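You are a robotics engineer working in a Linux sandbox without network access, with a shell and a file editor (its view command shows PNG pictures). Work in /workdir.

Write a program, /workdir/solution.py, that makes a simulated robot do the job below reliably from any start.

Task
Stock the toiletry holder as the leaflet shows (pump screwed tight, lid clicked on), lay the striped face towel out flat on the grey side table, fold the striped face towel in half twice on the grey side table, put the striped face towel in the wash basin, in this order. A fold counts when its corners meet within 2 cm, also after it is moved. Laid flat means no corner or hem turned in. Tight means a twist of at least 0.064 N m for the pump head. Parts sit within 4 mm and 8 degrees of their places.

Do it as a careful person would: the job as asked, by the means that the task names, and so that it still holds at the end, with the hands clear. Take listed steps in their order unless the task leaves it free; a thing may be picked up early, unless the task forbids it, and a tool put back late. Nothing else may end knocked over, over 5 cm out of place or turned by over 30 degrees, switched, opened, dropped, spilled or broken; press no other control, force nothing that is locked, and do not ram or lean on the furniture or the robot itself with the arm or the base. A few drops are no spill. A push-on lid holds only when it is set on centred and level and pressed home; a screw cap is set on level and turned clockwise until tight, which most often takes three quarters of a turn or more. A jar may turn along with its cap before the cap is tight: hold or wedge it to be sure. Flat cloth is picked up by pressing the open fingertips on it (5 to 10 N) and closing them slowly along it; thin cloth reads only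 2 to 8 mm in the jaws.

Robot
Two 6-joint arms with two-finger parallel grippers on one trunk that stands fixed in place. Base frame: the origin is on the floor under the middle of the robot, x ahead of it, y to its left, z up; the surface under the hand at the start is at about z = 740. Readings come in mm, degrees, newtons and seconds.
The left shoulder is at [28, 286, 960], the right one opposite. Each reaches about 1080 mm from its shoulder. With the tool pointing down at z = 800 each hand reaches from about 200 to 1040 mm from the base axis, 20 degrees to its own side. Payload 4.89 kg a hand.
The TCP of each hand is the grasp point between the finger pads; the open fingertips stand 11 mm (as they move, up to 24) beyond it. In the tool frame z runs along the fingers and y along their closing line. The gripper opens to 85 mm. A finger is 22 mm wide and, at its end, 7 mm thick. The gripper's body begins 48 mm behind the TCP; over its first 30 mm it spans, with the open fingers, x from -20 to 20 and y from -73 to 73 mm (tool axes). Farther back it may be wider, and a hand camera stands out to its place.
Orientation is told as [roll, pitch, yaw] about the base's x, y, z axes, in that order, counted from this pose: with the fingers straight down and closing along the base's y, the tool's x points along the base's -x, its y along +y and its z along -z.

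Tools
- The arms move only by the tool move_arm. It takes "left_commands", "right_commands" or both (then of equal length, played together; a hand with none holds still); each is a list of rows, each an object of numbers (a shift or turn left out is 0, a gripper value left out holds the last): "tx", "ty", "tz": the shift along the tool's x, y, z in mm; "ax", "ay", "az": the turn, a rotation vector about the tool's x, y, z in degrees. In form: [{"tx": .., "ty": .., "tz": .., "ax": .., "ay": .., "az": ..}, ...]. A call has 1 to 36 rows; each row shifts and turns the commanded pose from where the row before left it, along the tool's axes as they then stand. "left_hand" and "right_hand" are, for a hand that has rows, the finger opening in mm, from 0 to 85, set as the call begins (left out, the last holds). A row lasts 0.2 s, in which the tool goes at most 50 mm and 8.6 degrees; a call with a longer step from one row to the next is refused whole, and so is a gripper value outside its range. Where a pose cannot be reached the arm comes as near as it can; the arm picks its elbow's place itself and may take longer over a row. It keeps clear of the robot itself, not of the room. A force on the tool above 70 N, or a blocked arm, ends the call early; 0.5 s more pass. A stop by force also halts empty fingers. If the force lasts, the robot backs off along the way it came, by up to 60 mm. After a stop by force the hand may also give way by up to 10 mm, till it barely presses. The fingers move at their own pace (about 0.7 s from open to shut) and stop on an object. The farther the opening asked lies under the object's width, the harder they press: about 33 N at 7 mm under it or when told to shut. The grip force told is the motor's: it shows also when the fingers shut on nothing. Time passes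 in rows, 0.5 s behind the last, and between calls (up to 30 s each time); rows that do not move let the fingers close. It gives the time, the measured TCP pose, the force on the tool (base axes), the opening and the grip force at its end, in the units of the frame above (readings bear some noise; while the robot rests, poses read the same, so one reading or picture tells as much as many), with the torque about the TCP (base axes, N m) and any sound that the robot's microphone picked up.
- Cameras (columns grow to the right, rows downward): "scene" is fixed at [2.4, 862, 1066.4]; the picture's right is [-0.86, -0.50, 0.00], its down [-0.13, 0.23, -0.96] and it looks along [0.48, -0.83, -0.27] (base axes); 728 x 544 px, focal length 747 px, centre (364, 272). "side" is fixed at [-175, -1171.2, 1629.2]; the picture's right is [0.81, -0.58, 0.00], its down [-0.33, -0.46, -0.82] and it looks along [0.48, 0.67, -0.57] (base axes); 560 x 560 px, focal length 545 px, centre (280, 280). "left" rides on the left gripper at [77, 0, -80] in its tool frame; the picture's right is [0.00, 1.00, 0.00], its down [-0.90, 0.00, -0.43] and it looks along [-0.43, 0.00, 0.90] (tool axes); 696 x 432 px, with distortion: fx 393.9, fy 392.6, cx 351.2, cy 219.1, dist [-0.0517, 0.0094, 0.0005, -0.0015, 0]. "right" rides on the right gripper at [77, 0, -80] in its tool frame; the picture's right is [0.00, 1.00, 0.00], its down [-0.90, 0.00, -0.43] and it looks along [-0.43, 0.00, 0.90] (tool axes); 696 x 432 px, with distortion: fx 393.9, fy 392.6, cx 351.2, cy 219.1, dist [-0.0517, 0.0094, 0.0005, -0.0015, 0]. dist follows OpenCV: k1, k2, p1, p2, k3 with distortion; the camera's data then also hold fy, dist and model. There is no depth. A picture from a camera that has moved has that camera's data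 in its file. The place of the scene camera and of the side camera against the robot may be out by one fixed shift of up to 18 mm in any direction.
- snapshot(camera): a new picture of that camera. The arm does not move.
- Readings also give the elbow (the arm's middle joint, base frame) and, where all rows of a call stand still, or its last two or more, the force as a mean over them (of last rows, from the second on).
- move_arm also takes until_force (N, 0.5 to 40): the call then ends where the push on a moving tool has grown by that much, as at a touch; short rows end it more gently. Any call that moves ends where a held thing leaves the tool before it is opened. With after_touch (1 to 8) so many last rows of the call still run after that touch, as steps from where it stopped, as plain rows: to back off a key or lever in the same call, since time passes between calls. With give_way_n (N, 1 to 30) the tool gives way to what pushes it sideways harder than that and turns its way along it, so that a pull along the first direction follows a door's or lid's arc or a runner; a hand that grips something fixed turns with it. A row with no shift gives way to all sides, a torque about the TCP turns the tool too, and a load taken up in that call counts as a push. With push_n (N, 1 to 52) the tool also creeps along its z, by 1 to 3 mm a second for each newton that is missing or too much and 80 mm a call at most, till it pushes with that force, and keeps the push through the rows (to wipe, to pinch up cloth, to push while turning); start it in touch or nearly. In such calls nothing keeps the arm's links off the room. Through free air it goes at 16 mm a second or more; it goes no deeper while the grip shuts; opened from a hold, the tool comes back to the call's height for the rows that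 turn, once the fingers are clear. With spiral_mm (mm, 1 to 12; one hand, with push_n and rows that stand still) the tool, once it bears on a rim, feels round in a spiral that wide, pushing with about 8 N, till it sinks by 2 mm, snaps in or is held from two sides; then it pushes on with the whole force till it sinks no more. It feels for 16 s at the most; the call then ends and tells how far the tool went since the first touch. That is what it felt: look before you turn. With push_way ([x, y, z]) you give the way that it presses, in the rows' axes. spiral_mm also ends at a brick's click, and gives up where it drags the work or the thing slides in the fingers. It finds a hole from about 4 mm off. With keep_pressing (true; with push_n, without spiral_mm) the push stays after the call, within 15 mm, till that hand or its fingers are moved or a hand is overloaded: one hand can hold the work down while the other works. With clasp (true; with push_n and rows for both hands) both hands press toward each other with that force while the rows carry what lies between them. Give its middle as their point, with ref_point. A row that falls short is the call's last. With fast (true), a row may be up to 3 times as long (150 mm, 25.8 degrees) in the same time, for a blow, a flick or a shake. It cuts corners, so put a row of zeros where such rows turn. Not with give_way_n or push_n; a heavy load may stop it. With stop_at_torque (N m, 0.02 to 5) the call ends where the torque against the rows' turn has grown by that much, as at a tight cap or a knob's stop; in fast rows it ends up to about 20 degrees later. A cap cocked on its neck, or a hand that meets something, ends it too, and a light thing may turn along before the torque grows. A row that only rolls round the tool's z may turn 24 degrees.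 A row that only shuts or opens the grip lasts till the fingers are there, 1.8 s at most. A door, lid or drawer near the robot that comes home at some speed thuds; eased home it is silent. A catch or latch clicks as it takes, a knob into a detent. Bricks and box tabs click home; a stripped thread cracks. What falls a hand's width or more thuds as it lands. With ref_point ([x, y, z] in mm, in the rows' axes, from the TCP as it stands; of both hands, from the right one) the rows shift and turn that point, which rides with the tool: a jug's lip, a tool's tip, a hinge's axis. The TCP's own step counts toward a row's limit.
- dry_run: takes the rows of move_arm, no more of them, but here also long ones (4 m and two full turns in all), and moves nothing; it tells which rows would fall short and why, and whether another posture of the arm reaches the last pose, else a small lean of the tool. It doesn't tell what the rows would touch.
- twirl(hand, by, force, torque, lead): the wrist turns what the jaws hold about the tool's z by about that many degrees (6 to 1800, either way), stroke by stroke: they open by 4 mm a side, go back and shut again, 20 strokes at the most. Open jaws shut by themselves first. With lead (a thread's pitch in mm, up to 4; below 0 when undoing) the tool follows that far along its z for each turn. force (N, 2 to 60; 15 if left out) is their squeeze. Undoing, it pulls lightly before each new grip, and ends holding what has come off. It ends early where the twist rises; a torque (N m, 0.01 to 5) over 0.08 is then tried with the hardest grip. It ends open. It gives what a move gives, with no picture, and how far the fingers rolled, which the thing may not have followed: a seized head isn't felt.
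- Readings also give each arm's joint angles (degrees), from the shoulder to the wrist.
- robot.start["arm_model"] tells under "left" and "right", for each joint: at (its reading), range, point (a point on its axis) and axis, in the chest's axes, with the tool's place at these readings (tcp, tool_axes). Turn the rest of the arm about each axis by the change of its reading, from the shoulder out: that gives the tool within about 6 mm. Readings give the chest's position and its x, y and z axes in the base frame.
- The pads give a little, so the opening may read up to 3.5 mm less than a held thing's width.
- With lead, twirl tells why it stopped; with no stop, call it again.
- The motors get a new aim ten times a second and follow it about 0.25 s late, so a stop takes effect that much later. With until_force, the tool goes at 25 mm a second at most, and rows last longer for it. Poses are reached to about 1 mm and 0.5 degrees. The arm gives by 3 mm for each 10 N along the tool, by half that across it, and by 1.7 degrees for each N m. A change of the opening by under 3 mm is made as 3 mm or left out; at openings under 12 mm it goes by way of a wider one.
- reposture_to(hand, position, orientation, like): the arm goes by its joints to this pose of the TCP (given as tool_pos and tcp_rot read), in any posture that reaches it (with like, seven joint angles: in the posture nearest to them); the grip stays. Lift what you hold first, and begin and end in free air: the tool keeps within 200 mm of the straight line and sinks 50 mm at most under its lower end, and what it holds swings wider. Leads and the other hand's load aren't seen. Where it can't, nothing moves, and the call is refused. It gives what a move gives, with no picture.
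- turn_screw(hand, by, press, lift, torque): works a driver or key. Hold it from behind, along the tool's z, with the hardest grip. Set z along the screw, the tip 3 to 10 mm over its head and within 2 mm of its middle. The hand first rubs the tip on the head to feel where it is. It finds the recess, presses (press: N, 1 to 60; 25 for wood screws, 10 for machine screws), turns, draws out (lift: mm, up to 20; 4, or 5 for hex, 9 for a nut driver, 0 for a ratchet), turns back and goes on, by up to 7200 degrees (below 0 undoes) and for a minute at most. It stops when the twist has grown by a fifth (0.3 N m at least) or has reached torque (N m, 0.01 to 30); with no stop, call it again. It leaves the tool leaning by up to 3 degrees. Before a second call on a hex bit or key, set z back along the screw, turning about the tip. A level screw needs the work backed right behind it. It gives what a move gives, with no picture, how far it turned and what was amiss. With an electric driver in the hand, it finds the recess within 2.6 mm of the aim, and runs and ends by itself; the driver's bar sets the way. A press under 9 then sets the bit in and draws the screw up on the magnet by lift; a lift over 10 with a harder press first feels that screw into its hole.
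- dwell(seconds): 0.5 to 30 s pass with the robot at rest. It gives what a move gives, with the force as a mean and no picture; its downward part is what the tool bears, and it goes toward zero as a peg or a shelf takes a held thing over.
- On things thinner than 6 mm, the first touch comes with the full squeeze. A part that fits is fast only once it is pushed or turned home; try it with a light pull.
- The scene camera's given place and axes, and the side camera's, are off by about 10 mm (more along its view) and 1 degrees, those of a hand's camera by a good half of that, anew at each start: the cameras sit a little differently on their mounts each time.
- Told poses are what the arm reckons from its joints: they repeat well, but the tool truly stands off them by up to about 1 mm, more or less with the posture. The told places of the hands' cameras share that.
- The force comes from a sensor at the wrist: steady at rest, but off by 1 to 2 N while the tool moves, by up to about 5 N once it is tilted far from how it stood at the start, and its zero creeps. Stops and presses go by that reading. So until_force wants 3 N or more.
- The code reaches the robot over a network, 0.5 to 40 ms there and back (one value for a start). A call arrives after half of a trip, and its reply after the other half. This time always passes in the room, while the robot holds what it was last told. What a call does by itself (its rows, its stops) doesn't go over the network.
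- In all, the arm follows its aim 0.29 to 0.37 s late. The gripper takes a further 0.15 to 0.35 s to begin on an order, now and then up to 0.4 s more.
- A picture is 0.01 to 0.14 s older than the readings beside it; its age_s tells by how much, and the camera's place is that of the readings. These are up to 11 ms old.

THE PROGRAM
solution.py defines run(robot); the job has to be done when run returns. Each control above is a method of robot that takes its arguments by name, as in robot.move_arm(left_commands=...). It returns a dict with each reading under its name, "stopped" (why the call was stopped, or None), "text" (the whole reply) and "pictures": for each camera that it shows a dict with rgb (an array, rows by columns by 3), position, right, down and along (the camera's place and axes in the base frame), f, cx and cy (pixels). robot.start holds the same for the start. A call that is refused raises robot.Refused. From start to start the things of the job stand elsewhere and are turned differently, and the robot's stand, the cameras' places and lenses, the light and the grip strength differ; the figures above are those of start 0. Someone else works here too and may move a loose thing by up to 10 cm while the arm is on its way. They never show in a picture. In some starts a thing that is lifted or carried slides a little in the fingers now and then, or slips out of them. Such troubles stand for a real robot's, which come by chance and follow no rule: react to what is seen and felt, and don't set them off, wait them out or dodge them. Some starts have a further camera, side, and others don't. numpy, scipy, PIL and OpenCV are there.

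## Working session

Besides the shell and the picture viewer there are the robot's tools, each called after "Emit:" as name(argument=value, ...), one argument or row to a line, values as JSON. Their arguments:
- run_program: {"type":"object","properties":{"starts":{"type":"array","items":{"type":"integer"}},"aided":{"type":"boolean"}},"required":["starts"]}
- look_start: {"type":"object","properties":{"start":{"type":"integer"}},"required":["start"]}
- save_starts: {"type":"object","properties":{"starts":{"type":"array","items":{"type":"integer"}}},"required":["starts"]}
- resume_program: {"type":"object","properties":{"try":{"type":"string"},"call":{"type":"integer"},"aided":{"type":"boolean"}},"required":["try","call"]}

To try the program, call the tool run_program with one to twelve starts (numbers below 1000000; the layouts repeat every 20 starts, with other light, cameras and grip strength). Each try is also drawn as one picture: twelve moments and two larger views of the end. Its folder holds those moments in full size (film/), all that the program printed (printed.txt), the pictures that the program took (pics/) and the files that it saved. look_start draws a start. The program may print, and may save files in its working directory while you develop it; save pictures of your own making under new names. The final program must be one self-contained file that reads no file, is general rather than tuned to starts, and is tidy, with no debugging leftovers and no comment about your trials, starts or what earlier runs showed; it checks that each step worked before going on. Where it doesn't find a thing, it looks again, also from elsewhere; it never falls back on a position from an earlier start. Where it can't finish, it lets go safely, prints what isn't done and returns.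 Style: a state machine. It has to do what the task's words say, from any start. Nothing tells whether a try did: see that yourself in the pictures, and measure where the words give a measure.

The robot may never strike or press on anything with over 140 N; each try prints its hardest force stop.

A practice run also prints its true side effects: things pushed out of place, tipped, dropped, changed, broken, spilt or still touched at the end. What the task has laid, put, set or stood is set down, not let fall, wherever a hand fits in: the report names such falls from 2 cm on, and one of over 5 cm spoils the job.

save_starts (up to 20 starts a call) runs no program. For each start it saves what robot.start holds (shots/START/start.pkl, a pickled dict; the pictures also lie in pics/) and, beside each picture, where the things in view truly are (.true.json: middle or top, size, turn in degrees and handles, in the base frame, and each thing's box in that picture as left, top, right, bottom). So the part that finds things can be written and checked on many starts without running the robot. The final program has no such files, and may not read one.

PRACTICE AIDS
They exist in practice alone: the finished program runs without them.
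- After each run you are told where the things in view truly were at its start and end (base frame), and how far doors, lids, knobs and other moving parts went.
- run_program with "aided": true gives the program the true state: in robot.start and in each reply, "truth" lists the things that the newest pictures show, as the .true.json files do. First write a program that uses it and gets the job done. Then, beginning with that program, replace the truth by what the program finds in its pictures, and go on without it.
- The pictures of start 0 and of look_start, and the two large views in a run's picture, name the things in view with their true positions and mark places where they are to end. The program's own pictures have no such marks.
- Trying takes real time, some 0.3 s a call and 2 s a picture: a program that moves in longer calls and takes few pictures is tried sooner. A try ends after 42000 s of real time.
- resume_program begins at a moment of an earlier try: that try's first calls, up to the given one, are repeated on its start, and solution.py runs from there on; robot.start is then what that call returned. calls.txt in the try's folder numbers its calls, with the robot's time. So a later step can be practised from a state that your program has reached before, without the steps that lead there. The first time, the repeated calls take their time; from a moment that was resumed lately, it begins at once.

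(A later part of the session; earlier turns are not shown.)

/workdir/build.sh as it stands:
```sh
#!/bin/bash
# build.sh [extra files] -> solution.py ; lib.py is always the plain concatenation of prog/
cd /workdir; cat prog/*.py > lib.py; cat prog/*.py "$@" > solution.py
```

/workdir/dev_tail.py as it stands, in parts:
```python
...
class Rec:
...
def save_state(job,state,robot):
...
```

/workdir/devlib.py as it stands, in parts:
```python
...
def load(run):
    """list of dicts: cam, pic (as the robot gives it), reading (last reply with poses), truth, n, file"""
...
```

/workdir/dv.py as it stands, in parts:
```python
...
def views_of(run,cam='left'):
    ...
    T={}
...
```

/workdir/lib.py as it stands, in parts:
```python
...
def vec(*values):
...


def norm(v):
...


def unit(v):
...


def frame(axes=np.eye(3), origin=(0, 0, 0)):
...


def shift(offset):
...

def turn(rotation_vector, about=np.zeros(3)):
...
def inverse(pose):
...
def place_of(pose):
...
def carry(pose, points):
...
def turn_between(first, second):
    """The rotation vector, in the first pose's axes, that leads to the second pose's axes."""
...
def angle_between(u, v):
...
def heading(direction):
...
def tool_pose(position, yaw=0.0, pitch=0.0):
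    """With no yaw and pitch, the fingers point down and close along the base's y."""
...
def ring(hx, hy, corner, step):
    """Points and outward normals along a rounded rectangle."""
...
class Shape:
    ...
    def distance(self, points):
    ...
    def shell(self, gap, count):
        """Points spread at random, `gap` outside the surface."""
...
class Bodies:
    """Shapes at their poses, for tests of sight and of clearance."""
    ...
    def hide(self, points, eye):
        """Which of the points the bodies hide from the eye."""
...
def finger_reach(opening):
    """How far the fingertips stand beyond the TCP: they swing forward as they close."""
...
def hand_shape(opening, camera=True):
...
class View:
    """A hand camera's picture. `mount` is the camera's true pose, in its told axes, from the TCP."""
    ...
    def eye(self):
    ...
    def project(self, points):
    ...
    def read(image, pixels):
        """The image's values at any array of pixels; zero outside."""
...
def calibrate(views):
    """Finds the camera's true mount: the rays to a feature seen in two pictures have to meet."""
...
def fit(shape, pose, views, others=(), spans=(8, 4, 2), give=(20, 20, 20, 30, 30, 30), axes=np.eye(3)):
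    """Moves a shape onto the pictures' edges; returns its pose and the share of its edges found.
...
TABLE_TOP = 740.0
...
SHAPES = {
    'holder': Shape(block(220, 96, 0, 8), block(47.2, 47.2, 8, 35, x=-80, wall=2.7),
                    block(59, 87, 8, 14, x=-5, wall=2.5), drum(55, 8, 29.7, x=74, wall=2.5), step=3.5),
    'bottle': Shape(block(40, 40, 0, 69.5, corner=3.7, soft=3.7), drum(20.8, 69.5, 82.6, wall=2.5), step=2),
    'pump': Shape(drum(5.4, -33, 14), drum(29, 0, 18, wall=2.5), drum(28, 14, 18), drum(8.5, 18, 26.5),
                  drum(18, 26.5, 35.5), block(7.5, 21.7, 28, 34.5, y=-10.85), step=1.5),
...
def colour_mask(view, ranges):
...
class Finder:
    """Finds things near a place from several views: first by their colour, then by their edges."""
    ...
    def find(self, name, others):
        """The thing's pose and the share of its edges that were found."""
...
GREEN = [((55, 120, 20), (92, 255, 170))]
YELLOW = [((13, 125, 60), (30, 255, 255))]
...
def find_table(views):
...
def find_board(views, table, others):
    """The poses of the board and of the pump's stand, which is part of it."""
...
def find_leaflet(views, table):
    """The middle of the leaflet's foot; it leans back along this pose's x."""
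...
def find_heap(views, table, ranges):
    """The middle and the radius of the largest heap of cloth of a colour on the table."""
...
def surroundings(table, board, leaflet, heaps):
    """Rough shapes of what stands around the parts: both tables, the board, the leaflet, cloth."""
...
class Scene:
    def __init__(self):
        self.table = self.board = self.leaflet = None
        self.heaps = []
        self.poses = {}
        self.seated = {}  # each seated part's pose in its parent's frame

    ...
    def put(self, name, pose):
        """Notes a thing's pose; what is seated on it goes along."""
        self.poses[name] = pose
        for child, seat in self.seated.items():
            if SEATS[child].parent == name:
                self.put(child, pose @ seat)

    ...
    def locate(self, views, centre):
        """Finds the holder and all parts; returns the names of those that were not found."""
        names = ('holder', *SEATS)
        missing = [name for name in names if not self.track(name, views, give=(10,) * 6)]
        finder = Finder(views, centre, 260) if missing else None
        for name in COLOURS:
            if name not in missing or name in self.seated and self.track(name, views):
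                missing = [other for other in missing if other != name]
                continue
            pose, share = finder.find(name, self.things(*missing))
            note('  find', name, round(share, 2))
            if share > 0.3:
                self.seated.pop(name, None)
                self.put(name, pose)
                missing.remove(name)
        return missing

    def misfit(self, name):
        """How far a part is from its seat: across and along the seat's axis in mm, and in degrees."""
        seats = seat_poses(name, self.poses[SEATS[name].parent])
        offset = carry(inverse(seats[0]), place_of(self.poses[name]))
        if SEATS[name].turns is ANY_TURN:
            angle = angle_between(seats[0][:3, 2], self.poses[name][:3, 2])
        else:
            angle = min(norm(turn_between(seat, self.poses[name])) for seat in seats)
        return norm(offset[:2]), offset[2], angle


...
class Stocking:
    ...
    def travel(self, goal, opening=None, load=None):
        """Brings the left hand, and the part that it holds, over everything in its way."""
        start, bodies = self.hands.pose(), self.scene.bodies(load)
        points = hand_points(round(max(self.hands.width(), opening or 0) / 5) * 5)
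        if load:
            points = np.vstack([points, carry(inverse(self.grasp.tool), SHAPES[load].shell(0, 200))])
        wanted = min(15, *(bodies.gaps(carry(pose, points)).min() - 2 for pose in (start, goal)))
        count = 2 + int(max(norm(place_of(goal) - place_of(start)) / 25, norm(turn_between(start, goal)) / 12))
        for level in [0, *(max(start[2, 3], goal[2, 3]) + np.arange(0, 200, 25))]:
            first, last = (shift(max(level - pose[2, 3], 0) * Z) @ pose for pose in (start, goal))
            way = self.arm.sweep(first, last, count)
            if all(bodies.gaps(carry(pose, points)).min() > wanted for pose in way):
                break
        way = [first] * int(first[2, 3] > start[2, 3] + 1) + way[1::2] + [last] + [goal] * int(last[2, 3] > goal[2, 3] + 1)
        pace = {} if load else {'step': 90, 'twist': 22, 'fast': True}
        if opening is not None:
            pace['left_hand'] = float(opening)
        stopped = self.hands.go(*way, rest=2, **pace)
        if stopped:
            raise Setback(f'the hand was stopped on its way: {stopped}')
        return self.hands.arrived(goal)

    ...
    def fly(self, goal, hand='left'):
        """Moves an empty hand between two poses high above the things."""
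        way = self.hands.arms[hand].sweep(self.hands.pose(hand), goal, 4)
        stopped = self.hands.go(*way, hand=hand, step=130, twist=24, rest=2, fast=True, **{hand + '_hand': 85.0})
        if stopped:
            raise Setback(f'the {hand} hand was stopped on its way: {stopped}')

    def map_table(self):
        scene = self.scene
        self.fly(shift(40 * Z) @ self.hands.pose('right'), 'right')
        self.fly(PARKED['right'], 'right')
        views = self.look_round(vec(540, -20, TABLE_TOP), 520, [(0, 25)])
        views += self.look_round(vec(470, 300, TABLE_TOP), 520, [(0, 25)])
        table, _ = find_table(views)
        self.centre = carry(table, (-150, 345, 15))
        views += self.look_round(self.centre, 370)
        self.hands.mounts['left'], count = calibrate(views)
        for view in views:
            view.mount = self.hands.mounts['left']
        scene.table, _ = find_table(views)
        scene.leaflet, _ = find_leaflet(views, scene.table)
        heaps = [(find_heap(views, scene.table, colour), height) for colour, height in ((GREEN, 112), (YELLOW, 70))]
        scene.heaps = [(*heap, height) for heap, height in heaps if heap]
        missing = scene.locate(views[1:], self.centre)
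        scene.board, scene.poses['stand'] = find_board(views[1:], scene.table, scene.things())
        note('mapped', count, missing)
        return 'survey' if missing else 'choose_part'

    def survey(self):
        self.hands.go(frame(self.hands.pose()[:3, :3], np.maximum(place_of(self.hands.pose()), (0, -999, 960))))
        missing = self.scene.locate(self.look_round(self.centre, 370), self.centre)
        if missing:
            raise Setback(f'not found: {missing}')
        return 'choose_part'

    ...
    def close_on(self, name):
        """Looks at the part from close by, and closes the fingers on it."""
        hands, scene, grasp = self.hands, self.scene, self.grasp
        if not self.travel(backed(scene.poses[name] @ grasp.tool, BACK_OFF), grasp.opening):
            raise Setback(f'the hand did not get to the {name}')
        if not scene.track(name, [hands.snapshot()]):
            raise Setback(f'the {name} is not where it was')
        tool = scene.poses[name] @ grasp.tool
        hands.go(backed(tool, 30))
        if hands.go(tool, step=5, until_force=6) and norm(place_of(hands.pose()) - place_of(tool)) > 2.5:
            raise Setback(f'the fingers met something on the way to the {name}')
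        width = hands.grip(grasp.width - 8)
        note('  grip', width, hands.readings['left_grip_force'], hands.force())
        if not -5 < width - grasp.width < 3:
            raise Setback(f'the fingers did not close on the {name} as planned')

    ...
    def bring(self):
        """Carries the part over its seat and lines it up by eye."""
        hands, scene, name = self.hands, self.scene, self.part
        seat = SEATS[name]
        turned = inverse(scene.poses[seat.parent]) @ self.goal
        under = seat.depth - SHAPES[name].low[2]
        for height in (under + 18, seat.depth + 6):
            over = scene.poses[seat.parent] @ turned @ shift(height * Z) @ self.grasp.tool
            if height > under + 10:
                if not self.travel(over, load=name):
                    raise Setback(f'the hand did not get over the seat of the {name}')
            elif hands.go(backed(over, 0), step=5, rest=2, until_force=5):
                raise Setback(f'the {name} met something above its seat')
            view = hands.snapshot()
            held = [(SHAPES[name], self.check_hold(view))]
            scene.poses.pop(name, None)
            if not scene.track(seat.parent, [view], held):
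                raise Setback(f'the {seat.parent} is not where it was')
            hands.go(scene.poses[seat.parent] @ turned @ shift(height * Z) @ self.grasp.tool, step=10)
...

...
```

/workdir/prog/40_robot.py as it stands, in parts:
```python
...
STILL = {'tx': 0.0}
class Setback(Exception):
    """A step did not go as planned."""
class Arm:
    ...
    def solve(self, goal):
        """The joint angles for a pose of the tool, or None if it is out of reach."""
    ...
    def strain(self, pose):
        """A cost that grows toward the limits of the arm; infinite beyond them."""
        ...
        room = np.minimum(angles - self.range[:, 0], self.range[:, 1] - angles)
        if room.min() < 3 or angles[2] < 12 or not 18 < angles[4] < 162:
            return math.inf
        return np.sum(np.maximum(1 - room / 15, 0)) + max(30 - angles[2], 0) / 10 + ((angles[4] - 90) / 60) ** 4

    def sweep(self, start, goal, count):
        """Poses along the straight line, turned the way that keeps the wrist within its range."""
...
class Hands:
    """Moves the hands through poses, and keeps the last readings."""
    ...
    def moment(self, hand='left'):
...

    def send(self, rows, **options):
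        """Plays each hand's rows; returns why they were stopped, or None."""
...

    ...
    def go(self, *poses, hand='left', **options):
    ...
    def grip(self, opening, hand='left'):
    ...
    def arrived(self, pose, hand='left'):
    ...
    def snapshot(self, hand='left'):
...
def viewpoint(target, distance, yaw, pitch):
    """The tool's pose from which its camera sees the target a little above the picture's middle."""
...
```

View /workdir/v/a.png

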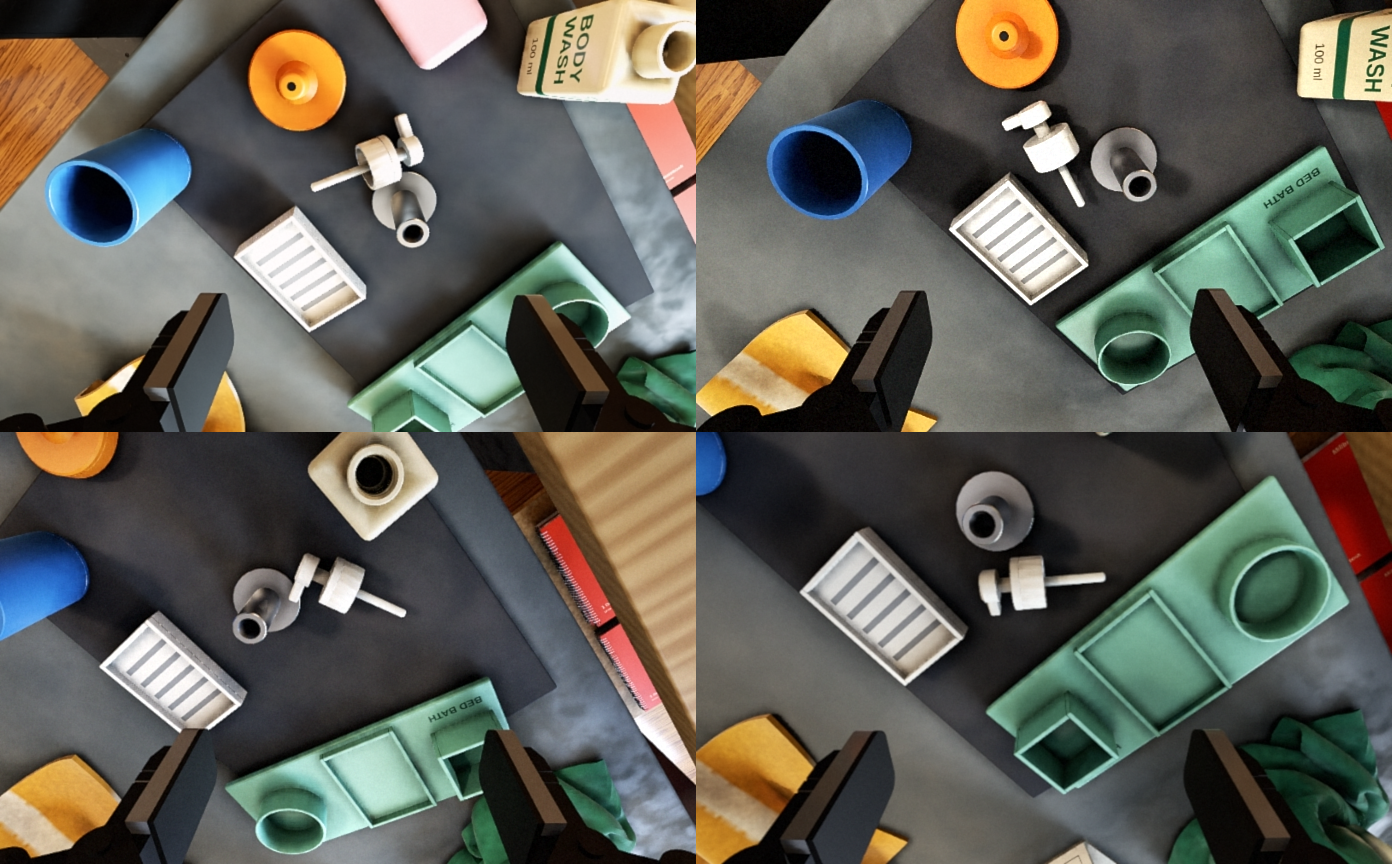

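```bash
cd /workdir; python - <<'EOF'
import re
s=open('prog/40_robot.py').read()
s=s.replace("""        if room.min() < 3 or angles[2] < 12 or not 18 < angles[4] < 162:
            return math.inf
        return np.sum(np.maximum(1 - room / 15, 0)) + max(30 - angles[2], 0) / 10 + ((angles[4] - 90) / 60) ** 4
""","""        elbow, wrist, hand = angles[2:5]
        near_trunk = norm(carry(pose, [(0, 0, -242), (85, 0, -90)])[:, :2]).min() < 260
        near_shoulder = elbow > 157.5 or elbow > 128 and wrist < 112 - (157.5 - elbow) * 0.8
        if room.min() < 3 or elbow < 12 or not 18 < hand < 162 or near_trunk or near_shoulder:
            return math.inf
        return np.sum(np.maximum(1 - room / 15, 0)) + max(30 - elbow, 0) / 10 + ((hand - 90) / 60) ** 4
""")
open('prog/40_robot.py','w').write(s)
EOF
cat > prog/50_plan.py <<'EOF'

# ---------------------------------------------------------------------------------------------
# Planning how to take a part and where to bring it
# ---------------------------------------------------------------------------------------------

# In the leaflet's order: what a part sits on, where it is set on, how far it has gone in by then,
# the turns that look alike, and how much farther it goes when it is fastened.
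Seat = collections.namedtuple('Seat', 'parent offset depth turns travel')
ANY_TURN = range(0, 360, 15)
SEATS = {
    'bottle': Seat('holder', vec(-80, 0, 8.5), 27, range(0, 360, 90), 0),
    'pump': Seat('bottle', vec(0, 0, 77), 6, ANY_TURN, 6.5),
    'dish': Seat('holder', vec(-5, 0, 8), 6, (0, 180), 0),
    'soap': Seat('dish', vec(0, 0, 12), 6, (0, 180), 0),
    'beaker': Seat('holder', vec(74, 0, 8), 22, ANY_TURN, 0),
    'lid': Seat('beaker', vec(0, 0, 65), 5, ANY_TURN, 3),
}

# Where a part may be held: the height on its axis, its width there, the hand's yaws and pitches about
# that point, and how far the fingertips go past it.
Hold = collections.namedtuple('Hold', 'height width yaws pitches bites')
SLIGHT = (0, 10, -10, 20, -20, 30, -30)
STEEP = (0, 15, -15, 30, -30, 45, -45, 55, -55, 65, -65)
ACROSS = (90, -90, 75, -75, 105, -105)
HOLDS = {
    'bottle': [Hold(56, 40, range(0, 360, 90), STEEP, (12,))],
    'pump': [Hold(10, 29, ANY_TURN, STEEP, (7, 4))],
    'dish': [Hold(13, 80, (0, 180), SLIGHT, (5, 3)), Hold(13, 52, (90, 270), SLIGHT, (5, 3))],
    'soap': [Hold(13, 68, (0, 180), SLIGHT, (5, 3)), Hold(13, 42, (90, 270), SLIGHT, (5, 3))],
    'beaker': [Hold(56, 47, ANY_TURN, STEEP, (12,))],
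    'lid': [Hold(6, 55, ANY_TURN, SLIGHT, (4, 2))],
}

# More holds, which will do for moving a lying part to a handier place.
SHIFTING_HOLDS = {
    'bottle': [Hold(38, 40, range(0, 360, 90), ACROSS, (8,))],
    'pump': [Hold(9, 29, ANY_TURN, ACROSS, (7, 4)), Hold(-18, 6, ANY_TURN, ACROSS, (7,))],
    'beaker': [Hold(35, 47, ANY_TURN, ACROSS, (8,))],
}

# `tool` is the tool's pose in the part's frame.
Grasp = collections.namedtuple('Grasp', 'cost tool width opening')

BACK_OFF = 55.0
STARTING_TURN = 30.0  # the pump is turned so far on to its thread before it is let go


@functools.lru_cache(maxsize=None)
def hand_points(opening):
    """Points all over the hand, close together on the fingers."""
    points = []
    for x, y, z, hx, hy, hz, corner, _, _ in hand_shape(opening).prisms:
        step = 5 if z + hz > -12 else 14
        outline = ring(hx, hy, corner, step)[0]
        points += [outline + (x, y, level) for level in np.linspace(z - hz, z + hz, 2 + int(hz / step))]
    return np.vstack(points)


def crowding(bodies, poses, opening):
    """A cost that grows as the hand comes near the bodies; infinite where it touches one."""
    gaps = np.min([bodies.gaps(carry(pose, hand_points(round(opening)))) for pose in poses], 0)
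    return math.inf if gaps.min() < 1 else np.sum(np.maximum(1 - gaps / 10, 0) ** 2) * 3


def backed(tool, distance):
    return tool @ shift(-distance * Z)


def raised(pose, height):
    return shift(height * Z) @ pose


def lean(tool):
    return angle_between(tool[:3, 2], -Z)


def pose_cost(arm, bodies, tool, width, opening):
    """How awkward it is to bring the open hand to a pose and to close it there."""
    cost = (lean(tool) / 35) ** 2 if lean(tool) < 72 else math.inf
    for more in (lambda: crowding(bodies, [tool], width) / 2,
                 lambda: crowding(bodies, [backed(tool, d) for d in (0, 20, BACK_OFF)], opening) / 2,
                 lambda: max(arm.strain(pose) for pose in (tool, backed(tool, BACK_OFF), raised(tool, BACK_OFF)))):
        cost += more() if cost < math.inf else 0
    return cost


def grasps_on(name, pose, holds):
    """All the ways to hold a part in which the hand touches it with its pads alone."""
    shape, upward = SHAPES[name], pose[2, :3]
    for hold in holds:
        phase = heading(upward) if hold.yaws is ANY_TURN and upward[2] < 0.99 else 0
        for yaw, pitch, bite in itertools.product(hold.yaws, hold.pitches, hold.bites):
            tool = tool_pose(hold.height * Z, phase + yaw, pitch) @ shift((bite - finger_reach(hold.width)) * Z)
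            if lean(pose @ tool) > 65 or shape.distance(carry(tool, hand_points(hold.width + 2))).min() < 0.2:
                continue
            yield Grasp((hold.bites[0] - bite) * 0.15 + (pitch / 60) ** 2, tool, hold.width, min(hold.width + 20, 85))


def seat_poses(name, parent):
    return [parent @ shift(SEATS[name].offset) @ turn(angle * Z) for angle in SEATS[name].turns]


def picks_of(arm, bodies, name, pose, holds, shunned=()):
    """The grasps that can be made on a part where it lies, with their whole cost, the cheapest first."""
    picks = []
    for grasp in grasps_on(name, pose, holds):
        tool = pose @ grasp.tool
        cost = grasp.cost + sum(2 for other in shunned if norm(turn_between(other, tool)) < 20)
        more, opening = min((pose_cost(arm, bodies, tool, grasp.width, opening) + 0.04 * (grasp.opening - opening), opening)
                            for opening in {grasp.opening, min(grasp.width + 10, 85)})
        if more < math.inf:
            picks.append(grasp._replace(cost=cost + more, opening=opening))
    return sorted(picks, key=lambda grasp: grasp.cost)


def plan_move(arm, bodies, pose, picks, goals, twist=0.0):
    """The cost, the grasp and the goal of the easiest move that ends with a clockwise twist."""
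    best = (math.inf, None, None)
    for grasp in picks:
        wrist = arm.solve(pose @ grasp.tool)[-1]
        for goal in goals:
            if grasp.cost + (lean(goal @ grasp.tool) / 35) ** 2 >= best[0]:
                continue
            tools = [goal @ turn(-angle * Z) @ grasp.tool for angle in {0, twist}]
            cost = grasp.cost + max(pose_cost(arm, bodies, tool, grasp.width, min(grasp.width + 10, 85)) for tool in tools)
            if cost < best[0]:
                wrists = [arm.solve(tool)[-1] for tool in tools]
                cost += abs(wrists[0] - wrist) / 300
                if cost < best[0] and np.ptp(wrists) < 180:
                    best = (cost, grasp, goal)
    return best


def handy_places(bodies, name, pose, board):
    """Poses in which the part could rest on the board, well clear of everything else; the best first."""
    shape = SHAPES[name]
    lying = angle_between(pose[:3, 2], Z) > 60
    resting = (frame(pose[:3, :3]) if lying else turn(heading(pose[:3, 0]) * Z)) @ shift(-shape.middle)
    resting = raised(resting, -carry(resting, shape.shell(0, 400))[:, 2].min())
    spots = [carry(board, (x, y, 0)) for x in range(-120, 121, 20) for y in range(-80, 81, 20)]
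    circle = ring(1, 1, 1, 0.4)[0]
    rooms = [sum(bodies.gaps(spot + radius * circle + 14 * Z).min() > 4 for radius in range(5, 90, 5))
             - 30 * (bodies.gaps(spot + np.vstack([radius * circle for radius in (5, 20, 35)]) + 14 * Z).min() < 4)
             + min(spot[0] - 440, 0) / 15 for spot in spots]
    chosen = []
    for k in np.argsort(rooms)[::-1]:
        if len(chosen) < 3 and all(norm(spots[k] - spot) > 45 for spot in chosen):
            chosen.append(spots[k])
    outward = -heading(resting[:3, 2]) if lying else 0
    places = [shift(spot) @ turn((outward + yaw) * Z) @ resting
              for spot in chosen for yaw in (90, -90, 45, -45, 0, 135, -135, 180)]
    return [place for place in places if bodies.gaps(carry(raised(place, 6), shape.shell(0, 400))).min() > 3]
EOF
cat > prog/55_scene.py <<'EOF'

# ---------------------------------------------------------------------------------------------
# What is known about the table
# ---------------------------------------------------------------------------------------------

# How far a thing is expected to have turned about, and shifted along, the base's axes.
SLIDING = (0.03, 0.03, 5, 8, 8, 0.03)
SETTLING = (4, 4, 4, 3, 3, 5)
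ANYHOW = (10, 10, 10, 10, 10, 10)


def note(*words):
    print(*words)


class Scene:
    def __init__(self):
        self.table = self.board = self.leaflet = None
        self.heaps = []
        self.poses = {}
        self.seated = {}  # each seated part's pose in its parent's frame

    def things(self, *without):
        return [(SHAPES[name], pose) for name, pose in self.poses.items() if name not in without]

    def bodies(self, *without):
        return Bodies(surroundings(self.table, self.board, self.leaflet, self.heaps) + self.things(*without))

    def put(self, name, pose):
        """Notes a thing's pose; what is seated on it goes along."""
        self.poses[name] = pose
        if name in self.seated:
            self.seated[name] = inverse(self.poses[SEATS[name].parent]) @ pose
        for child, seat in list(self.seated.items()):
            if SEATS[child].parent == name:
                self.put(child, pose @ seat)

    @staticmethod
    def agreement(name, pose, views, others):
        """The share of the thing's surface in sight that has its colour."""
        points = carry(pose, SHAPES[name].shell(-0.7, 200))
        seen, right = 0, 0
        for view in views:
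            pixels = view.project(points)
            free = View.read(view.clear, pixels) > 0
            if others:
                free &= ~Bodies(others).hide(points, view.eye)
            seen += free.sum()
            right += View.read(colour_mask(view, COLOURS[name]).astype(np.uint8), pixels)[free].sum()
        return right / max(seen, 1)

    def track(self, name, views, give=SLIDING, held=(), guesses=None):
        """Refines a thing's pose from the last one, or from guesses; says whether the pictures bear it out."""
        others = self.things(name) + list(held)
        pose, share = None, 0.0
        for guess, spans in itertools.product(guesses or [self.poses[name]], ((4, 2, 2), (12, 6, 3, 2))):
            result = fit(SHAPES[name], guess, views, others, spans, give)
            if result[1] > 1.05 * share:
                pose, share = result
        colour = self.agreement(name, pose, views, others) if share > 0 else 0.0
        note('  track', name, round(share, 2), round(colour, 2), name in self.poses and share > 0 and (place_of(pose) - place_of(self.poses[name])).round(1))
        if share < (0.25 if name == 'pump' else 0.33) or colour < 0.3:
            return False
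        self.put(name, pose)
        return True

    def locate(self, views, centre):
        """Finds the holder and all parts; returns the names of those that were not found."""
        missing = [name for name in ('holder', *SEATS) if name not in self.poses or not self.track(name, views, ANYHOW)]
        for name in missing:
            self.poses.pop(name, None)
            self.seated.pop(name, None)
        finder = Finder(views, centre, 260) if missing else None
        for name in (name for name in COLOURS if name in missing):
            pose, share = finder.find(name, self.things())
            note('  find', name, round(share, 2))
            if share > 0.33:
                self.poses[name] = pose
        for name, seat in SEATS.items():
            if name not in self.poses and seat.parent in self.poses:
                seats = [raised(pose, -seat.travel / 2) for pose in seat_poses(name, self.poses[seat.parent])]
                self.track(name, views, SETTLING, guesses=seats[::3] if name == 'pump' else seats[:1])
            self.judge(name)
        return [name for name in missing if name not in self.poses]

    def misfit(self, name):
        """How far a part is from its seat: across and along the seat's axis in mm, and in degrees."""
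        seats = seat_poses(name, self.poses[SEATS[name].parent])
        offset = carry(inverse(seats[0]), place_of(self.poses[name]))
        if SEATS[name].turns is ANY_TURN:
            angle = angle_between(seats[0][:3, 2], self.poses[name][:3, 2])
        else:
            angle = min(norm(turn_between(seat, self.poses[name])) for seat in seats)
        return norm(offset[:2]), offset[2], angle

    def judge(self, name):
        """Notes whether a part sits in its seat, and says so."""
        seat = SEATS[name]
        self.seated.pop(name, None)
        if name in self.poses and seat.parent in self.poses:
            across, along, angle = self.misfit(name)
            if across < 20: note('  misfit', name, np.round([across, along, angle], 1))
            if across < 3.5 and -3.5 - seat.travel < along < 3 and angle < 6.5:
                self.seated[name] = inverse(self.poses[seat.parent]) @ self.poses[name]
        return name in self.seated
EOF
cat > prog/60_stock.py <<'EOF'

# ---------------------------------------------------------------------------------------------
# The job, as a state machine: each state does one step and returns the next state
# ---------------------------------------------------------------------------------------------

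PARKED = {'left': tool_pose((450, 380, 1080)), 'right': tool_pose((420, -520, 1100))}
ROUND_VIEWS = ((-90, 10), (0, -10), (0, 45), (90, 10))
TIGHT = 0.16  # N m, well over what the task asks


class Stocking:
    """The states that stock the holder, all with the left hand."""

    def __init__(self, robot):
        self.hands, self.scene = Hands(robot), Scene()
        self.arm = self.hands.arms['left']
        self.centre = None  # of the place where the parts are
        self.part = self.grasp = self.goal = self.origin = None
        self.holding = self.direct = False
        self.shunned = []
        self.fastened = set()

    def move(self, *poses, **options):
        """A move that nothing should stop."""
        stopped = self.hands.go(*poses, **options)
        if stopped:
            raise Setback(f'the hand was stopped: {stopped}')

    def fly(self, goal, hand='left'):
        """Moves an empty hand between two poses high above the things."""
        way = self.hands.arms[hand].sweep(self.hands.pose(hand), goal, 4)
        self.move(*way, hand=hand, step=130, twist=24, rest=2, fast=True, **{hand + '_hand': 85.0})

    def travel(self, goal, opening=None):
        """Brings the left hand, and the part that it holds, over everything in its way."""
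        start, bodies = self.hands.pose(), self.scene.bodies(self.holding and self.part)
        points = hand_points(round(max(self.hands.width(), opening or 0) / 5) * 5)
        if self.holding:
            points = np.vstack([points, carry(inverse(self.grasp.tool), SHAPES[self.part].shell(0, 200))])
        wanted = min(15, *(bodies.gaps(carry(pose, points)).min() - 2 for pose in (start, goal)))
        count = 2 + int(max(norm(place_of(goal) - place_of(start)) / 25, norm(turn_between(start, goal)) / 12))
        for level in [0, *(max(start[2, 3], goal[2, 3]) + np.arange(0, 200, 25))]:
            first, last = (raised(pose, max(level - pose[2, 3], 0)) for pose in (start, goal))
            way = self.arm.sweep(first, last, count)
            if all(bodies.gaps(carry(pose, points)).min() > wanted for pose in way):
                break
        way = [first] * int(first[2, 3] > start[2, 3] + 1) + way[1:-1:2] + [last] + [goal] * int(last[2, 3] > goal[2, 3] + 1)
        pace = {} if self.holding else {'step': 90, 'twist': 22, 'fast': True}
        if opening is not None:
            pace['left_hand'] = float(opening)
        self.move(*way, rest=2, **pace)
        if not self.hands.arrived(goal):
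            raise Setback('the hand fell short of its goal')

    def rise(self, hand='left', height=960.0):
        pose = self.hands.pose(hand)
        if pose[2, 3] < height - 5:
            self.hands.go(raised(pose, height - pose[2, 3]), hand=hand)

    def look_round(self, centre, distance=370, stances=ROUND_VIEWS, hand='left'):
        views = []
        for yaw, pitch in stances:
            poses = (viewpoint(centre, distance, yaw * part, pitch * part + 25 * (1 - part)) for part in (1, 0.6, 0.3, 0))
            pose = next((pose for pose in poses if self.hands.arms[hand].strain(pose) < math.inf), None)
            if pose is not None:
                self.fly(pose, hand)
                views.append(self.hands.snapshot(hand))
        return views

    def map_table(self):
        scene = self.scene
        self.fly(raised(self.hands.pose('right'), 40), 'right')
        self.fly(PARKED['right'], 'right')
        views = self.look_round(vec(540, -20, TABLE_TOP), 520, [(0, 25)])
        views += self.look_round(vec(470, 300, TABLE_TOP), 520, [(0, 25)])
        table, _ = find_table(views)
        self.centre = carry(table, (-150, 345, 15))
        views += self.look_round(self.centre)
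        self.hands.mounts['left'], count = calibrate(views)
        for view in views:
            view.mount = self.hands.mounts['left']
        scene.table, _ = find_table(views)
        scene.leaflet, _ = find_leaflet(views, scene.table)
        heaps = [(find_heap(views, scene.table, colour), height) for colour, height in ((GREEN, 112), (YELLOW, 70))]
        scene.heaps = [(*heap, height) for heap, height in heaps if heap]
        missing = scene.locate(views[1:], self.centre)
        found = find_board(views[1:], scene.table, scene.things())
        if found is None:
            raise Setback('the board was not found')
        scene.board, scene.poses['stand'] = found
        note('mapped', count, missing)
        return 'survey' if missing else 'choose_part'

    def survey(self):
        """Looks at all the parts; for any that is not to be seen, looks from other places too."""
        self.rise()
        missing = self.scene.locate(self.look_round(self.centre), self.centre)
        for offset in ((0, -170, 0), (130, 0, 0), (-90, 60, 0)):
            if missing:
                missing = self.scene.search(missing, self.look_round(self.centre + offset, 330), self.centre + offset)
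        if missing:
            raise Setback('not found: ' + ', '.join(missing))
        self.fastened &= set(self.scene.seated)
        return self.choose_part() or 'map_towel'

    def choose_part(self):
        """The state for the leaflet's first step that is not done."""
        for name in SEATS:
            self.part = name
            if name not in self.scene.seated:
                return 'take'
            if SEATS[name].travel and name not in self.fastened:
                return 'screw' if name == 'pump' else 'press'
        return None

    def next_part(self):
        return self.choose_part() or 'survey'

    def plan_shift(self, name, useful):
        """Plans to move a part to a handy place on the board; says whether there is a way."""
        bodies, pose = self.scene.bodies(name), self.scene.poses[name]
        picks = picks_of(self.arm, bodies, name, pose, HOLDS[name] + SHIFTING_HOLDS.get(name, []), self.shunned)
        for place in handy_places(bodies, name, pose, self.scene.board) if picks else ():
            cost, grasp, goal = plan_move(self.arm, bodies, pose, picks[:12], [place])
            if grasp and useful(place):
                self.part, self.grasp, self.goal = name, grasp, goal
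                note('shift', name, round(cost, 1), grasp.width, place_of(place), round(heading(place[:3, 2])))
                return True
        return False

    def plan(self):
        """Plans to bring the part to its seat; else to a handier place; else to clear its neighbour away."""
        scene, name = self.scene, self.part
        bodies, pose = scene.bodies(name), scene.poses[name]
        seats = seat_poses(name, scene.poses[SEATS[name].parent])

        def to_seat(start):
            picks = picks_of(self.arm, bodies, name, start, HOLDS[name], self.shunned)
            return plan_move(self.arm, bodies, start, picks, seats, STARTING_TURN * (name == 'pump'))

        cost, self.grasp, self.goal = to_seat(pose)
        self.direct = not (cost > 10 and self.plan_shift(name, lambda place: to_seat(place)[0] < min(cost - 1.5, 10)))
        if self.grasp is None:
            self.direct = False
            loose = [other for other in SEATS if other != name and other not in scene.seated]
            near = sorted(loose, key=lambda other: norm(place_of(scene.poses[other]) - place_of(pose)))[:2]
            if not any(self.plan_shift(other, lambda place: norm(place_of(place) - place_of(pose)) > 110) for other in near):
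                raise Setback(f'there is no way to take the {name}')
        note('plan', self.part, round(cost, 1), self.direct, self.grasp.width, self.grasp.opening, round(lean(pose @ self.grasp.tool)), round(lean(self.goal @ self.grasp.tool)))

    def take(self):
        """Looks at the part from close by, closes the fingers on it and lifts it."""
        self.plan()
        hands, scene, name, grasp = self.hands, self.scene, self.part, self.grasp
        before = scene.poses[name]
        self.shunned.append(before @ grasp.tool)
        self.travel(backed(before @ grasp.tool, BACK_OFF), grasp.opening)
        if not scene.track(name, [hands.snapshot()]) or norm(place_of(scene.poses[name]) - place_of(before)) > 4:
            self.shunned.pop()
            raise Setback(f'the {name} is not where it was')
        tool = scene.poses[name] @ grasp.tool
        self.move(backed(tool, 30))
        if hands.go(tool, step=5, until_force=6) and norm(place_of(hands.pose()) - place_of(tool)) > 2.5:
            raise Setback(f'the fingers met something on the way to the {name}')
        width = hands.grip(grasp.width - 8)
        note('  grip', width, hands.readings['left_grip_force'], hands.force(), carry(inverse(tool), place_of(hands.pose())))
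        if not -4.5 < width - grasp.width < 3:
            raise Setback(f'the fingers did not close on the {name} as planned')
        self.origin, self.holding = hands.pose(), True
        self.grasp = grasp._replace(tool=inverse(scene.poses.pop(name)) @ self.origin)
        self.move(raised(self.origin, BACK_OFF), step=20, rest=1)
        return 'bring' if self.direct else 'put_aside'

    def held_pose(self):
        return self.hands.pose() @ inverse(self.grasp.tool)

    def check_hold(self, view):
        """Sees whether the part has slid or tipped in the fingers."""
        shape, tool, expected = SHAPES[self.part], view.tool, self.held_pose()
        others, axes = self.scene.things(), tool[:3, :3]
        pose, share = fit(shape, expected, [view], others, (6, 3, 2), (0.03, 0.1, 0.3, 0.1, 0.3, 0.1), axes)
        first = share
        down = unit(np.cross(axes[:, 1], np.cross(-Z, axes[:, 1])))
        for slide, tip in itertools.product((0, 5, 10), (0, -12, 12)):
            guess = shift(slide * down) @ turn(tip * axes[:, 1], place_of(tool)) @ expected
            result = fit(shape, guess, [view], others, (12, 6, 3, 2), (0.3, 8, 1, 2, 0.3, 5), axes)
            if result[1] > max(share, 1.25 * first):
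                pose, share = result
            if share > 0.5:
                break
        note('  hold', round(first, 2), round(share, 2), (axes.T @ expected[:3, :3] @ turn_between(expected, pose)).round(1), (axes.T @ (place_of(pose) - place_of(expected))).round(1), self.hands.width())
        if share < 0.2:
            raise Setback(f'the {self.part} is not in the fingers as it should be')
        self.grasp = self.grasp._replace(tool=inverse(pose) @ tool)

    def bring(self):
        """Carries the part over its seat and lines it up by eye."""
        hands, scene, name = self.hands, self.scene, self.part
        seat = SEATS[name]
        seated = inverse(scene.poses[seat.parent]) @ self.goal

        def over(height):
            return scene.poses[seat.parent] @ seated @ shift(height * Z) @ self.grasp.tool

        def line_up(height):
            view = hands.snapshot()
            self.check_hold(view)
            held = [(SHAPES[name], self.held_pose())]
            if not scene.track('holder', [view], held=held):
                raise Setback('the holder is not where it was')
            if seat.parent != 'holder':
                scene.track(seat.parent, [view], (0.03, 0.03, 0.3, 0.3, 0.3, 0.03), held)
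            self.move(over(height), step=10)

        clear = seat.depth - SHAPES[name].low[2] + 20
        self.travel(over(clear))
        line_up(clear)
        if hands.go(over(seat.depth + 7), step=5, rest=2, until_force=5):
            raise Setback(f'the {name} met something above its seat')
        line_up(seat.depth + 7)
        self.goal = scene.poses[seat.parent] @ seated
        return 'seat'

    def height_over_goal(self):
        return carry(inverse(self.goal), place_of(self.held_pose()))[2]

    def push(self, force, rows=3, **options):
        """Pushes the held part along its seat's axis."""
        way = self.hands.pose()[:3, :3].T @ -self.goal[:3, 2]
        return self.hands.send({'left': [STILL] * rows}, push_n=force, push_way=way.tolist(), **options)

    def seat(self):
        """Lowers the part into its seat, feeling round for it if the part stops on the rim."""
        hands, name = self.hands, self.part
        margin = max(3, SEATS[name].depth / 3)
        touched = hands.go(self.goal @ shift(-9 * Z) @ self.grasp.tool, step=2, until_force=4)
        note('  seat', bool(touched), round(self.height_over_goal(), 1), hands.force())
        if not touched:
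            raise Setback(f'the {name} found no seat')
        if self.height_over_goal() > margin:
            self.push(8, spiral_mm=5)
            note('  spiral', round(self.height_over_goal(), 1), carry(inverse(self.goal), place_of(self.held_pose())), hands.force(), hands.readings['text'][:200])
            if self.height_over_goal() > margin + 1.5:
                raise Setback(f'the {name} does not go into its seat')
        if name == 'pump':
            pump = self.held_pose() @ shift(-1.5 * Z)
            hands.go(*(pump @ turn(-STARTING_TURN * part * Z) @ self.grasp.tool for part in np.linspace(0, 1, 6)))
            note('  started', hands.force(), hands.moment(), hands.readings['stopped'])
        if name == 'lid':
            self.press_home()
        return 'let_go'

    def press_home(self):
        for force in (12, 25, 38, 50):
            self.push(force, 4)
            note('  press', force, round(self.height_over_goal(), 1), self.hands.force(), self.hands.readings['text'][:0], self.hands.heard('click'))
            if self.hands.heard('click'):
                self.fastened.add('lid')
                break
        self.hands.go(raised(self.hands.pose(), 0.5))

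    def release(self):
        if self.holding:
            self.scene.poses[self.part], self.holding = self.held_pose(), False
        self.hands.grip(self.grasp.width + 10)
        self.move(backed(self.hands.pose(), BACK_OFF), step=20, rest=2)

    def let_go(self):
        self.release()
        if not self.scene.track(self.part, [self.hands.snapshot()], (2, 2, 4, 3, 3, 0.3)) or not self.scene.judge(self.part):
            raise Setback(f'the {self.part} does not seem to sit in its seat')
        self.shunned = []
        return self.next_part()

    def set_down(self, tool):
        """Lowers the held part from above the tool's pose until it rests, and lets it go."""
        self.move(raised(tool, 16), step=15)
        self.hands.go(raised(tool, -12), step=2.5, until_force=3.5)
        self.release()

    def put_aside(self):
        self.travel(raised(self.goal @ self.grasp.tool, 40))
        self.check_hold(self.hands.snapshot())
        self.set_down(self.goal @ self.grasp.tool)
        self.shunned = []
        return 'survey'

    def grip_collar(self, tool):
        self.move(*self.arm.sweep(self.hands.pose(), tool, 4), twist=22, fast=True, rest=1)
        if not 25 < self.hands.grip(21) < 32:
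            raise Setback('the fingers did not close on the collar of the pump')

    def screw(self):
        """Turns the pump from above by half turns, so that its nozzle stays between the fingers."""
        hands, scene = self.hands, self.scene
        bottle, pump = scene.poses['bottle'], scene.poses['pump']
        axis = frame(scene.poses['holder'][:3, :3], carry(bottle, (0, 0, 79 + finger_reach(29))))
        nozzle = heading(axis[:3, :3].T @ pump[:3, 1])
        start = max((axis @ tool_pose((0, 0, 0), nozzle + half) for half in (0, 180)),
                    key=lambda tool: -abs(self.arm.solve(tool)[-1] - 75))
        self.travel(backed(start, BACK_OFF), 52)
        if not scene.track('holder', [hands.snapshot()]) or norm(place_of(scene.poses['bottle']) - place_of(bottle)) > 3:
            raise Setback('the holder is not where it was')
        if hands.go(start, step=5, until_force=6):
            raise Setback('the fingers met something on the way to the pump')
        turned = 0.0
        while turned < 1500:
            self.grip_collar(start)
            zero, wrist = hands.moment()[2], hands.wrist()
            pace = 10.0 if turned < 500 else 4.0
            while wrist - hands.wrist() < 175:
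                rows = [{'az': pace}] * math.ceil((180 - wrist + hands.wrist()) / pace - 0.4)
                if hands.send({'left': rows}, push_n=5, stop_at_torque=0.08) is None:
                    break
                for _ in range(7):
                    hands.send({'left': [{'az': 2.5}]})
                    note('    step', hands.wrist(), hands.moment()[2] - zero)
                    if hands.moment()[2] - zero > TIGHT:
                        return self.end_screwing(turned + wrist - hands.wrist())
            turned += wrist - hands.wrist()
            note('  stroke', round(turned), carry(inverse(start), place_of(hands.pose())), hands.force(), hands.moment())
            hands.grip(52)
        raise Setback('the pump does not get tight')

    def end_screwing(self, turned):
        hands, scene = self.hands, self.scene
        note('  tight', round(turned), hands.moment())
        hands.grip(52)
        self.move(backed(hands.pose(), BACK_OFF), step=20, rest=2)
        sunk = frame(scene.poses['bottle'][:3, :3], carry(scene.poses['bottle'], SEATS['pump'].offset - SEATS['pump'].travel * Z))
        roll = heading(sunk[:3, :3].T @ scene.poses['pump'][:3, 0]) - turned
        scene.put('pump', sunk @ turn(roll * Z))
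        self.fastened.add('pump')
        return self.next_part()

    def press(self):
        """Presses the lid home with the fingertips on both sides of its spout."""
        hands, scene = self.hands, self.scene
        self.goal = lid = scene.poses['lid']
        bodies = scene.bodies('lid', 'beaker')
        tools = [lid @ tool_pose((0, 0, 10.8 + finger_reach(26)), yaw) for yaw in ANY_TURN]
        tool = min(tools, key=lambda tool: pose_cost(self.arm, bodies, tool, 26, 26))
        self.grasp = Grasp(0, inverse(lid) @ tool, 16, 26)
        self.travel(backed(tool, 40), 26)
        if not hands.go(backed(tool, -6), step=4, until_force=4):
            raise Setback('the fingers did not find the lid')
        self.press_home()
        self.fastened.add('lid')
        self.release()
        return 'survey'

    def recover(self):
        """After a setback: puts back what the hand still holds, and draws the hand away."""
        hands = self.hands
        if self.holding and hands.width() > self.grasp.width - 4.5:
            self.travel(raised(self.origin, 45)) if hands.go(raised(hands.pose(), 60), step=20) is None else None
            self.set_down(self.origin)
        elif hands.pose()[2, 3] < 950:
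            self.holding = False
            hands.grip(hands.width() + 12)
            hands.go(backed(hands.pose(), 45), step=15)
        self.holding = False
        return 'survey' if self.scene.board is not None else 'map_table'
EOF
python - <<'EOF'
s=open('/workdir/prog/40_robot.py').read()
s=s.replace("""    def send(self""","""    def wrist(self, hand='left'):
        return self.readings[hand + '_joint angles'][-1]

    def heard(self, sound):
        return sound in self.readings['text']

    def send(self""",1)
open('/workdir/prog/40_robot.py','w').write(s)
s=open('/workdir/prog/55_scene.py').read()
s=s.replace("""            self.seated.pop(name, None)
        finder = Finder""","""            self.seated.pop(name, None)
        return self.search(missing, views, centre)

    def search(self, missing, views, centre):
        \"\"\"Seeks things near a place and in their seats; returns the names of those that were not found.\"\"\"
        finder = Finder""",1)
open('/workdir/prog/55_scene.py','w').write(s)
s=open('/workdir/prog/60_stock.py').read()
s=s.replace("return 'survey' if missing else 'choose_part'","return 'survey' if missing else self.next_part()")
open('/workdir/prog/60_stock.py','w').write(s)
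EOF
cat > x.py <<'EOF'
def loop(job,robot,state,until=('map_towel',),most=4):
    setbacks=0
    while state not in until:
        save_state(job,state,robot);note('==',state,job.part,robot.n,job.hands.readings['time'])
        try: state=getattr(job,state)()
        except Setback as e:
            print(state,e);note('!!',e);setbacks+=1
            if setbacks>=most:break
            state='recover'
    save_state(job,state,robot)
def run(robot):
    robot=Rec(robot);job=Stocking(robot);job._start={k:v for k,v in robot.start.items() if k!='pictures'}
    loop(job,robot,'map_table')
EOF
./build.sh dev_tail.py x.py
cat > t_plan.py <<'EOF'
from dv import *
import sys,pickle
for s in map(int,sys.argv[1:]):
    V,_=views_of(f'007_start{s}');m,P=pickle.load(open(f'v/f{s}.pkl','rb'));P.pop('stand',0)
    for v in V:v.mount=m
    class R: start=pickle.load(open(f'shots/{s}/start.pkl','rb'))
    J=Stocking(R);S=J.scene;W=[V[0],V[-3],V[-2]]
    S.table=tb=find_table(V[:5]+W[1:])[0];S.board,P['stand']=find_board(V[:5],tb,[(SHAPES[k],p) for k,p in P.items()])
    S.leaflet=find_leaflet(W,tb)[0];S.heaps=[(*find_heap(W,tb,c),h) for c,h in ((GREEN,112),(YELLOW,70))];S.poses=P
    print('--',s);J.fastened={'pump','lid'}
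    for k in range(10):
        if not J.choose_part():break
        t=time.time()
        try:J.plan()
        except Setback as e: print(e);J.goal=seat_poses(J.part,P[SEATS[J.part].parent])[0]
        P[J.part]=J.goal;lib.note=lambda *a:0;S.judge(J.part);lib.note=print
        if time.time()-t>8:print('  t',round(time.time()-t))
EOF
export OMP_NUM_THREADS=1 OPENBLAS_NUM_THREADS=1; (python t_plan.py 0 13 3 4 6 7 > o1.txt 2>&1 & python t_plan.py 19 18 8 9 10 14 > o2.txt 2>&1; wait); cat o1.txt o2.txt | sed 's/^plan //' | tr '\n' '|' | sed 's/|--/\n--/g; s/ True//g'
```

```text
-- 0|bottle 0.2 40 60 12 0|shift pump 3.1 6 [506.81 300.83 764.94] 90|pump inf False 6 26 2 2|pump 8.0 29 49 52 55|dish 1.1 80 85 2 0|soap 1.5 68 85 3 0|beaker 0.0 47 67 1 0|lid 1.4 55 75 0 0
-- 13|bottle 2.4 40 60 15 15|shift pump 4.6 29 [463.3  403.34 760.67] 90|pump inf False 29 39 1 1|pump 6.0 29 49 44 45|dish 1.1 80 85 1 0|soap 2.3 68 85 6 10|beaker 0.0 47 67 0 0|lid 1.9 55 75 0 0
-- 3|bottle 0.0 40 60 0 4|pump 8.3 29 39 35 51|dish 1.1 80 85 0 4|soap 1.3 68 85 9 4|beaker 0.0 47 67 0 4|lid 1.5 55 75 0 4
-- 4|bottle 0.9 40 60 25 15|shift pump 4.5 29 [563.75 354.46 765.25] 90|pump 11.0 False 29 49 18 18|pump 8.5 29 49 43 65|shift dish 0.4 52 [540.37 195.44 746.3 ] 0|dish inf False 52 72 1 0|dish 1.4 80 85 0 0|soap 1.2 68 85 2 0|beaker 0.0 47 67 1 0|lid 1.2 55 75 0 0
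-- 6|bottle 0.0 40 60 0 0|shift pump 3.2 29 [514.25 453.4  760.94] 90|pump inf False 29 49 1 1|pump 5.8 29 49 44 45|dish 2.9 80 85 1 0|soap 1.0 68 85 1 0|beaker 0.0 47 67 0 0|lid 2.4 55 75 11 20
-- 7|bottle 0.0 40 60 0 1|shift pump 5.7 29 [490.44 351.22 766.45] 45|pump 10.2 False 29 49 5 5|pump 8.7 29 49 45 64|dish 1.3 80 85 1 1|soap 1.3 68 85 2 1|beaker 0.2 47 67 11 1|lid 1.3 55 75 1 1
-- 19|bottle 0.0 40 60 0 2|shift pump 3.0 6 [551.94 453.24 760.64] 90|pump inf False 6 26 0 0|pump 6.0 29 49 45 43|shift dish 0.4 52 [548.44 454.49 746.42] 0|dish inf False 52 72 1 0|dish 1.4 80 85 0 2|soap 1.6 68 85 1 2|beaker 0.0 47 67 0 2|lid 2.5 55 75 8 22
-- 18|bottle 0.1 40 60 0 0|shift pump 3.2 6 [429.88 354.02 760.85] 90|pump 11.7 False 6 26 0 0|pump 6.1 29 49 45 45|dish 1.1 80 85 1 0|shift lid 3.4 55 [386.48 195.37 746.43] 0|lid inf False 55 75 11 10|shift beaker 0.3 47 [386.82 355.37 746.43] 0|beaker inf False 47 67 15 0|shift beaker 0.3 47 [386.82 355.37 746.43] 0|beaker inf False 47 67 15 0|shift beaker 0.3 47 [386.82 355.37 746.43] 0|beaker inf False 47 67 15 0|shift beaker 0.3 47 [386.82 355.37 746.43] 0|beaker inf False 47 67 15 0|shift beaker 0.3 47 [386.82 355.37 746.43] 0|beaker inf False 47 67 15 0
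-- 8|bottle 0.1 40 60 0 0|pump 7.2 29 49 24 65|dish 1.1 80 85 1 0|soap 1.3 68 85 2 0|beaker 0.2 47 67 14 0|lid 1.3 55 75 1 0
-- 9|bottle 0.0 40 60 0 0|shift pump 6.0 6 [517.96 454.23 760.74] 90|pump 10.4 False 6 26 15 15|pump 6.1 29 49 46 45|dish 1.1 80 85 1 0|soap 1.5 68 85 2 0|beaker 0.0 47 67 0 0|lid 1.3 55 75 1 0
-- 10|bottle 0.0 40 60 0 0|pump 0.8 29 49 3 0|  t 8|dish 2.9 80 85 1 0|soap 1.3 68 85 3 0|beaker 0.0 47 67 0 0|lid 1.4 55 75 0 0
-- 14|bottle 0.0 40 60 0 1|shift pump 3.1 6 [614.82 452.25 764.16] 90|pump 11.2 False 6 26 18 18|pump 8.4 29 49 43 65|dish 1.5 80 85 1 1|soap 1.1 68 85 4 1|beaker 0.0 47 67 1 1|lid 1.4 55 75 0 1|
```

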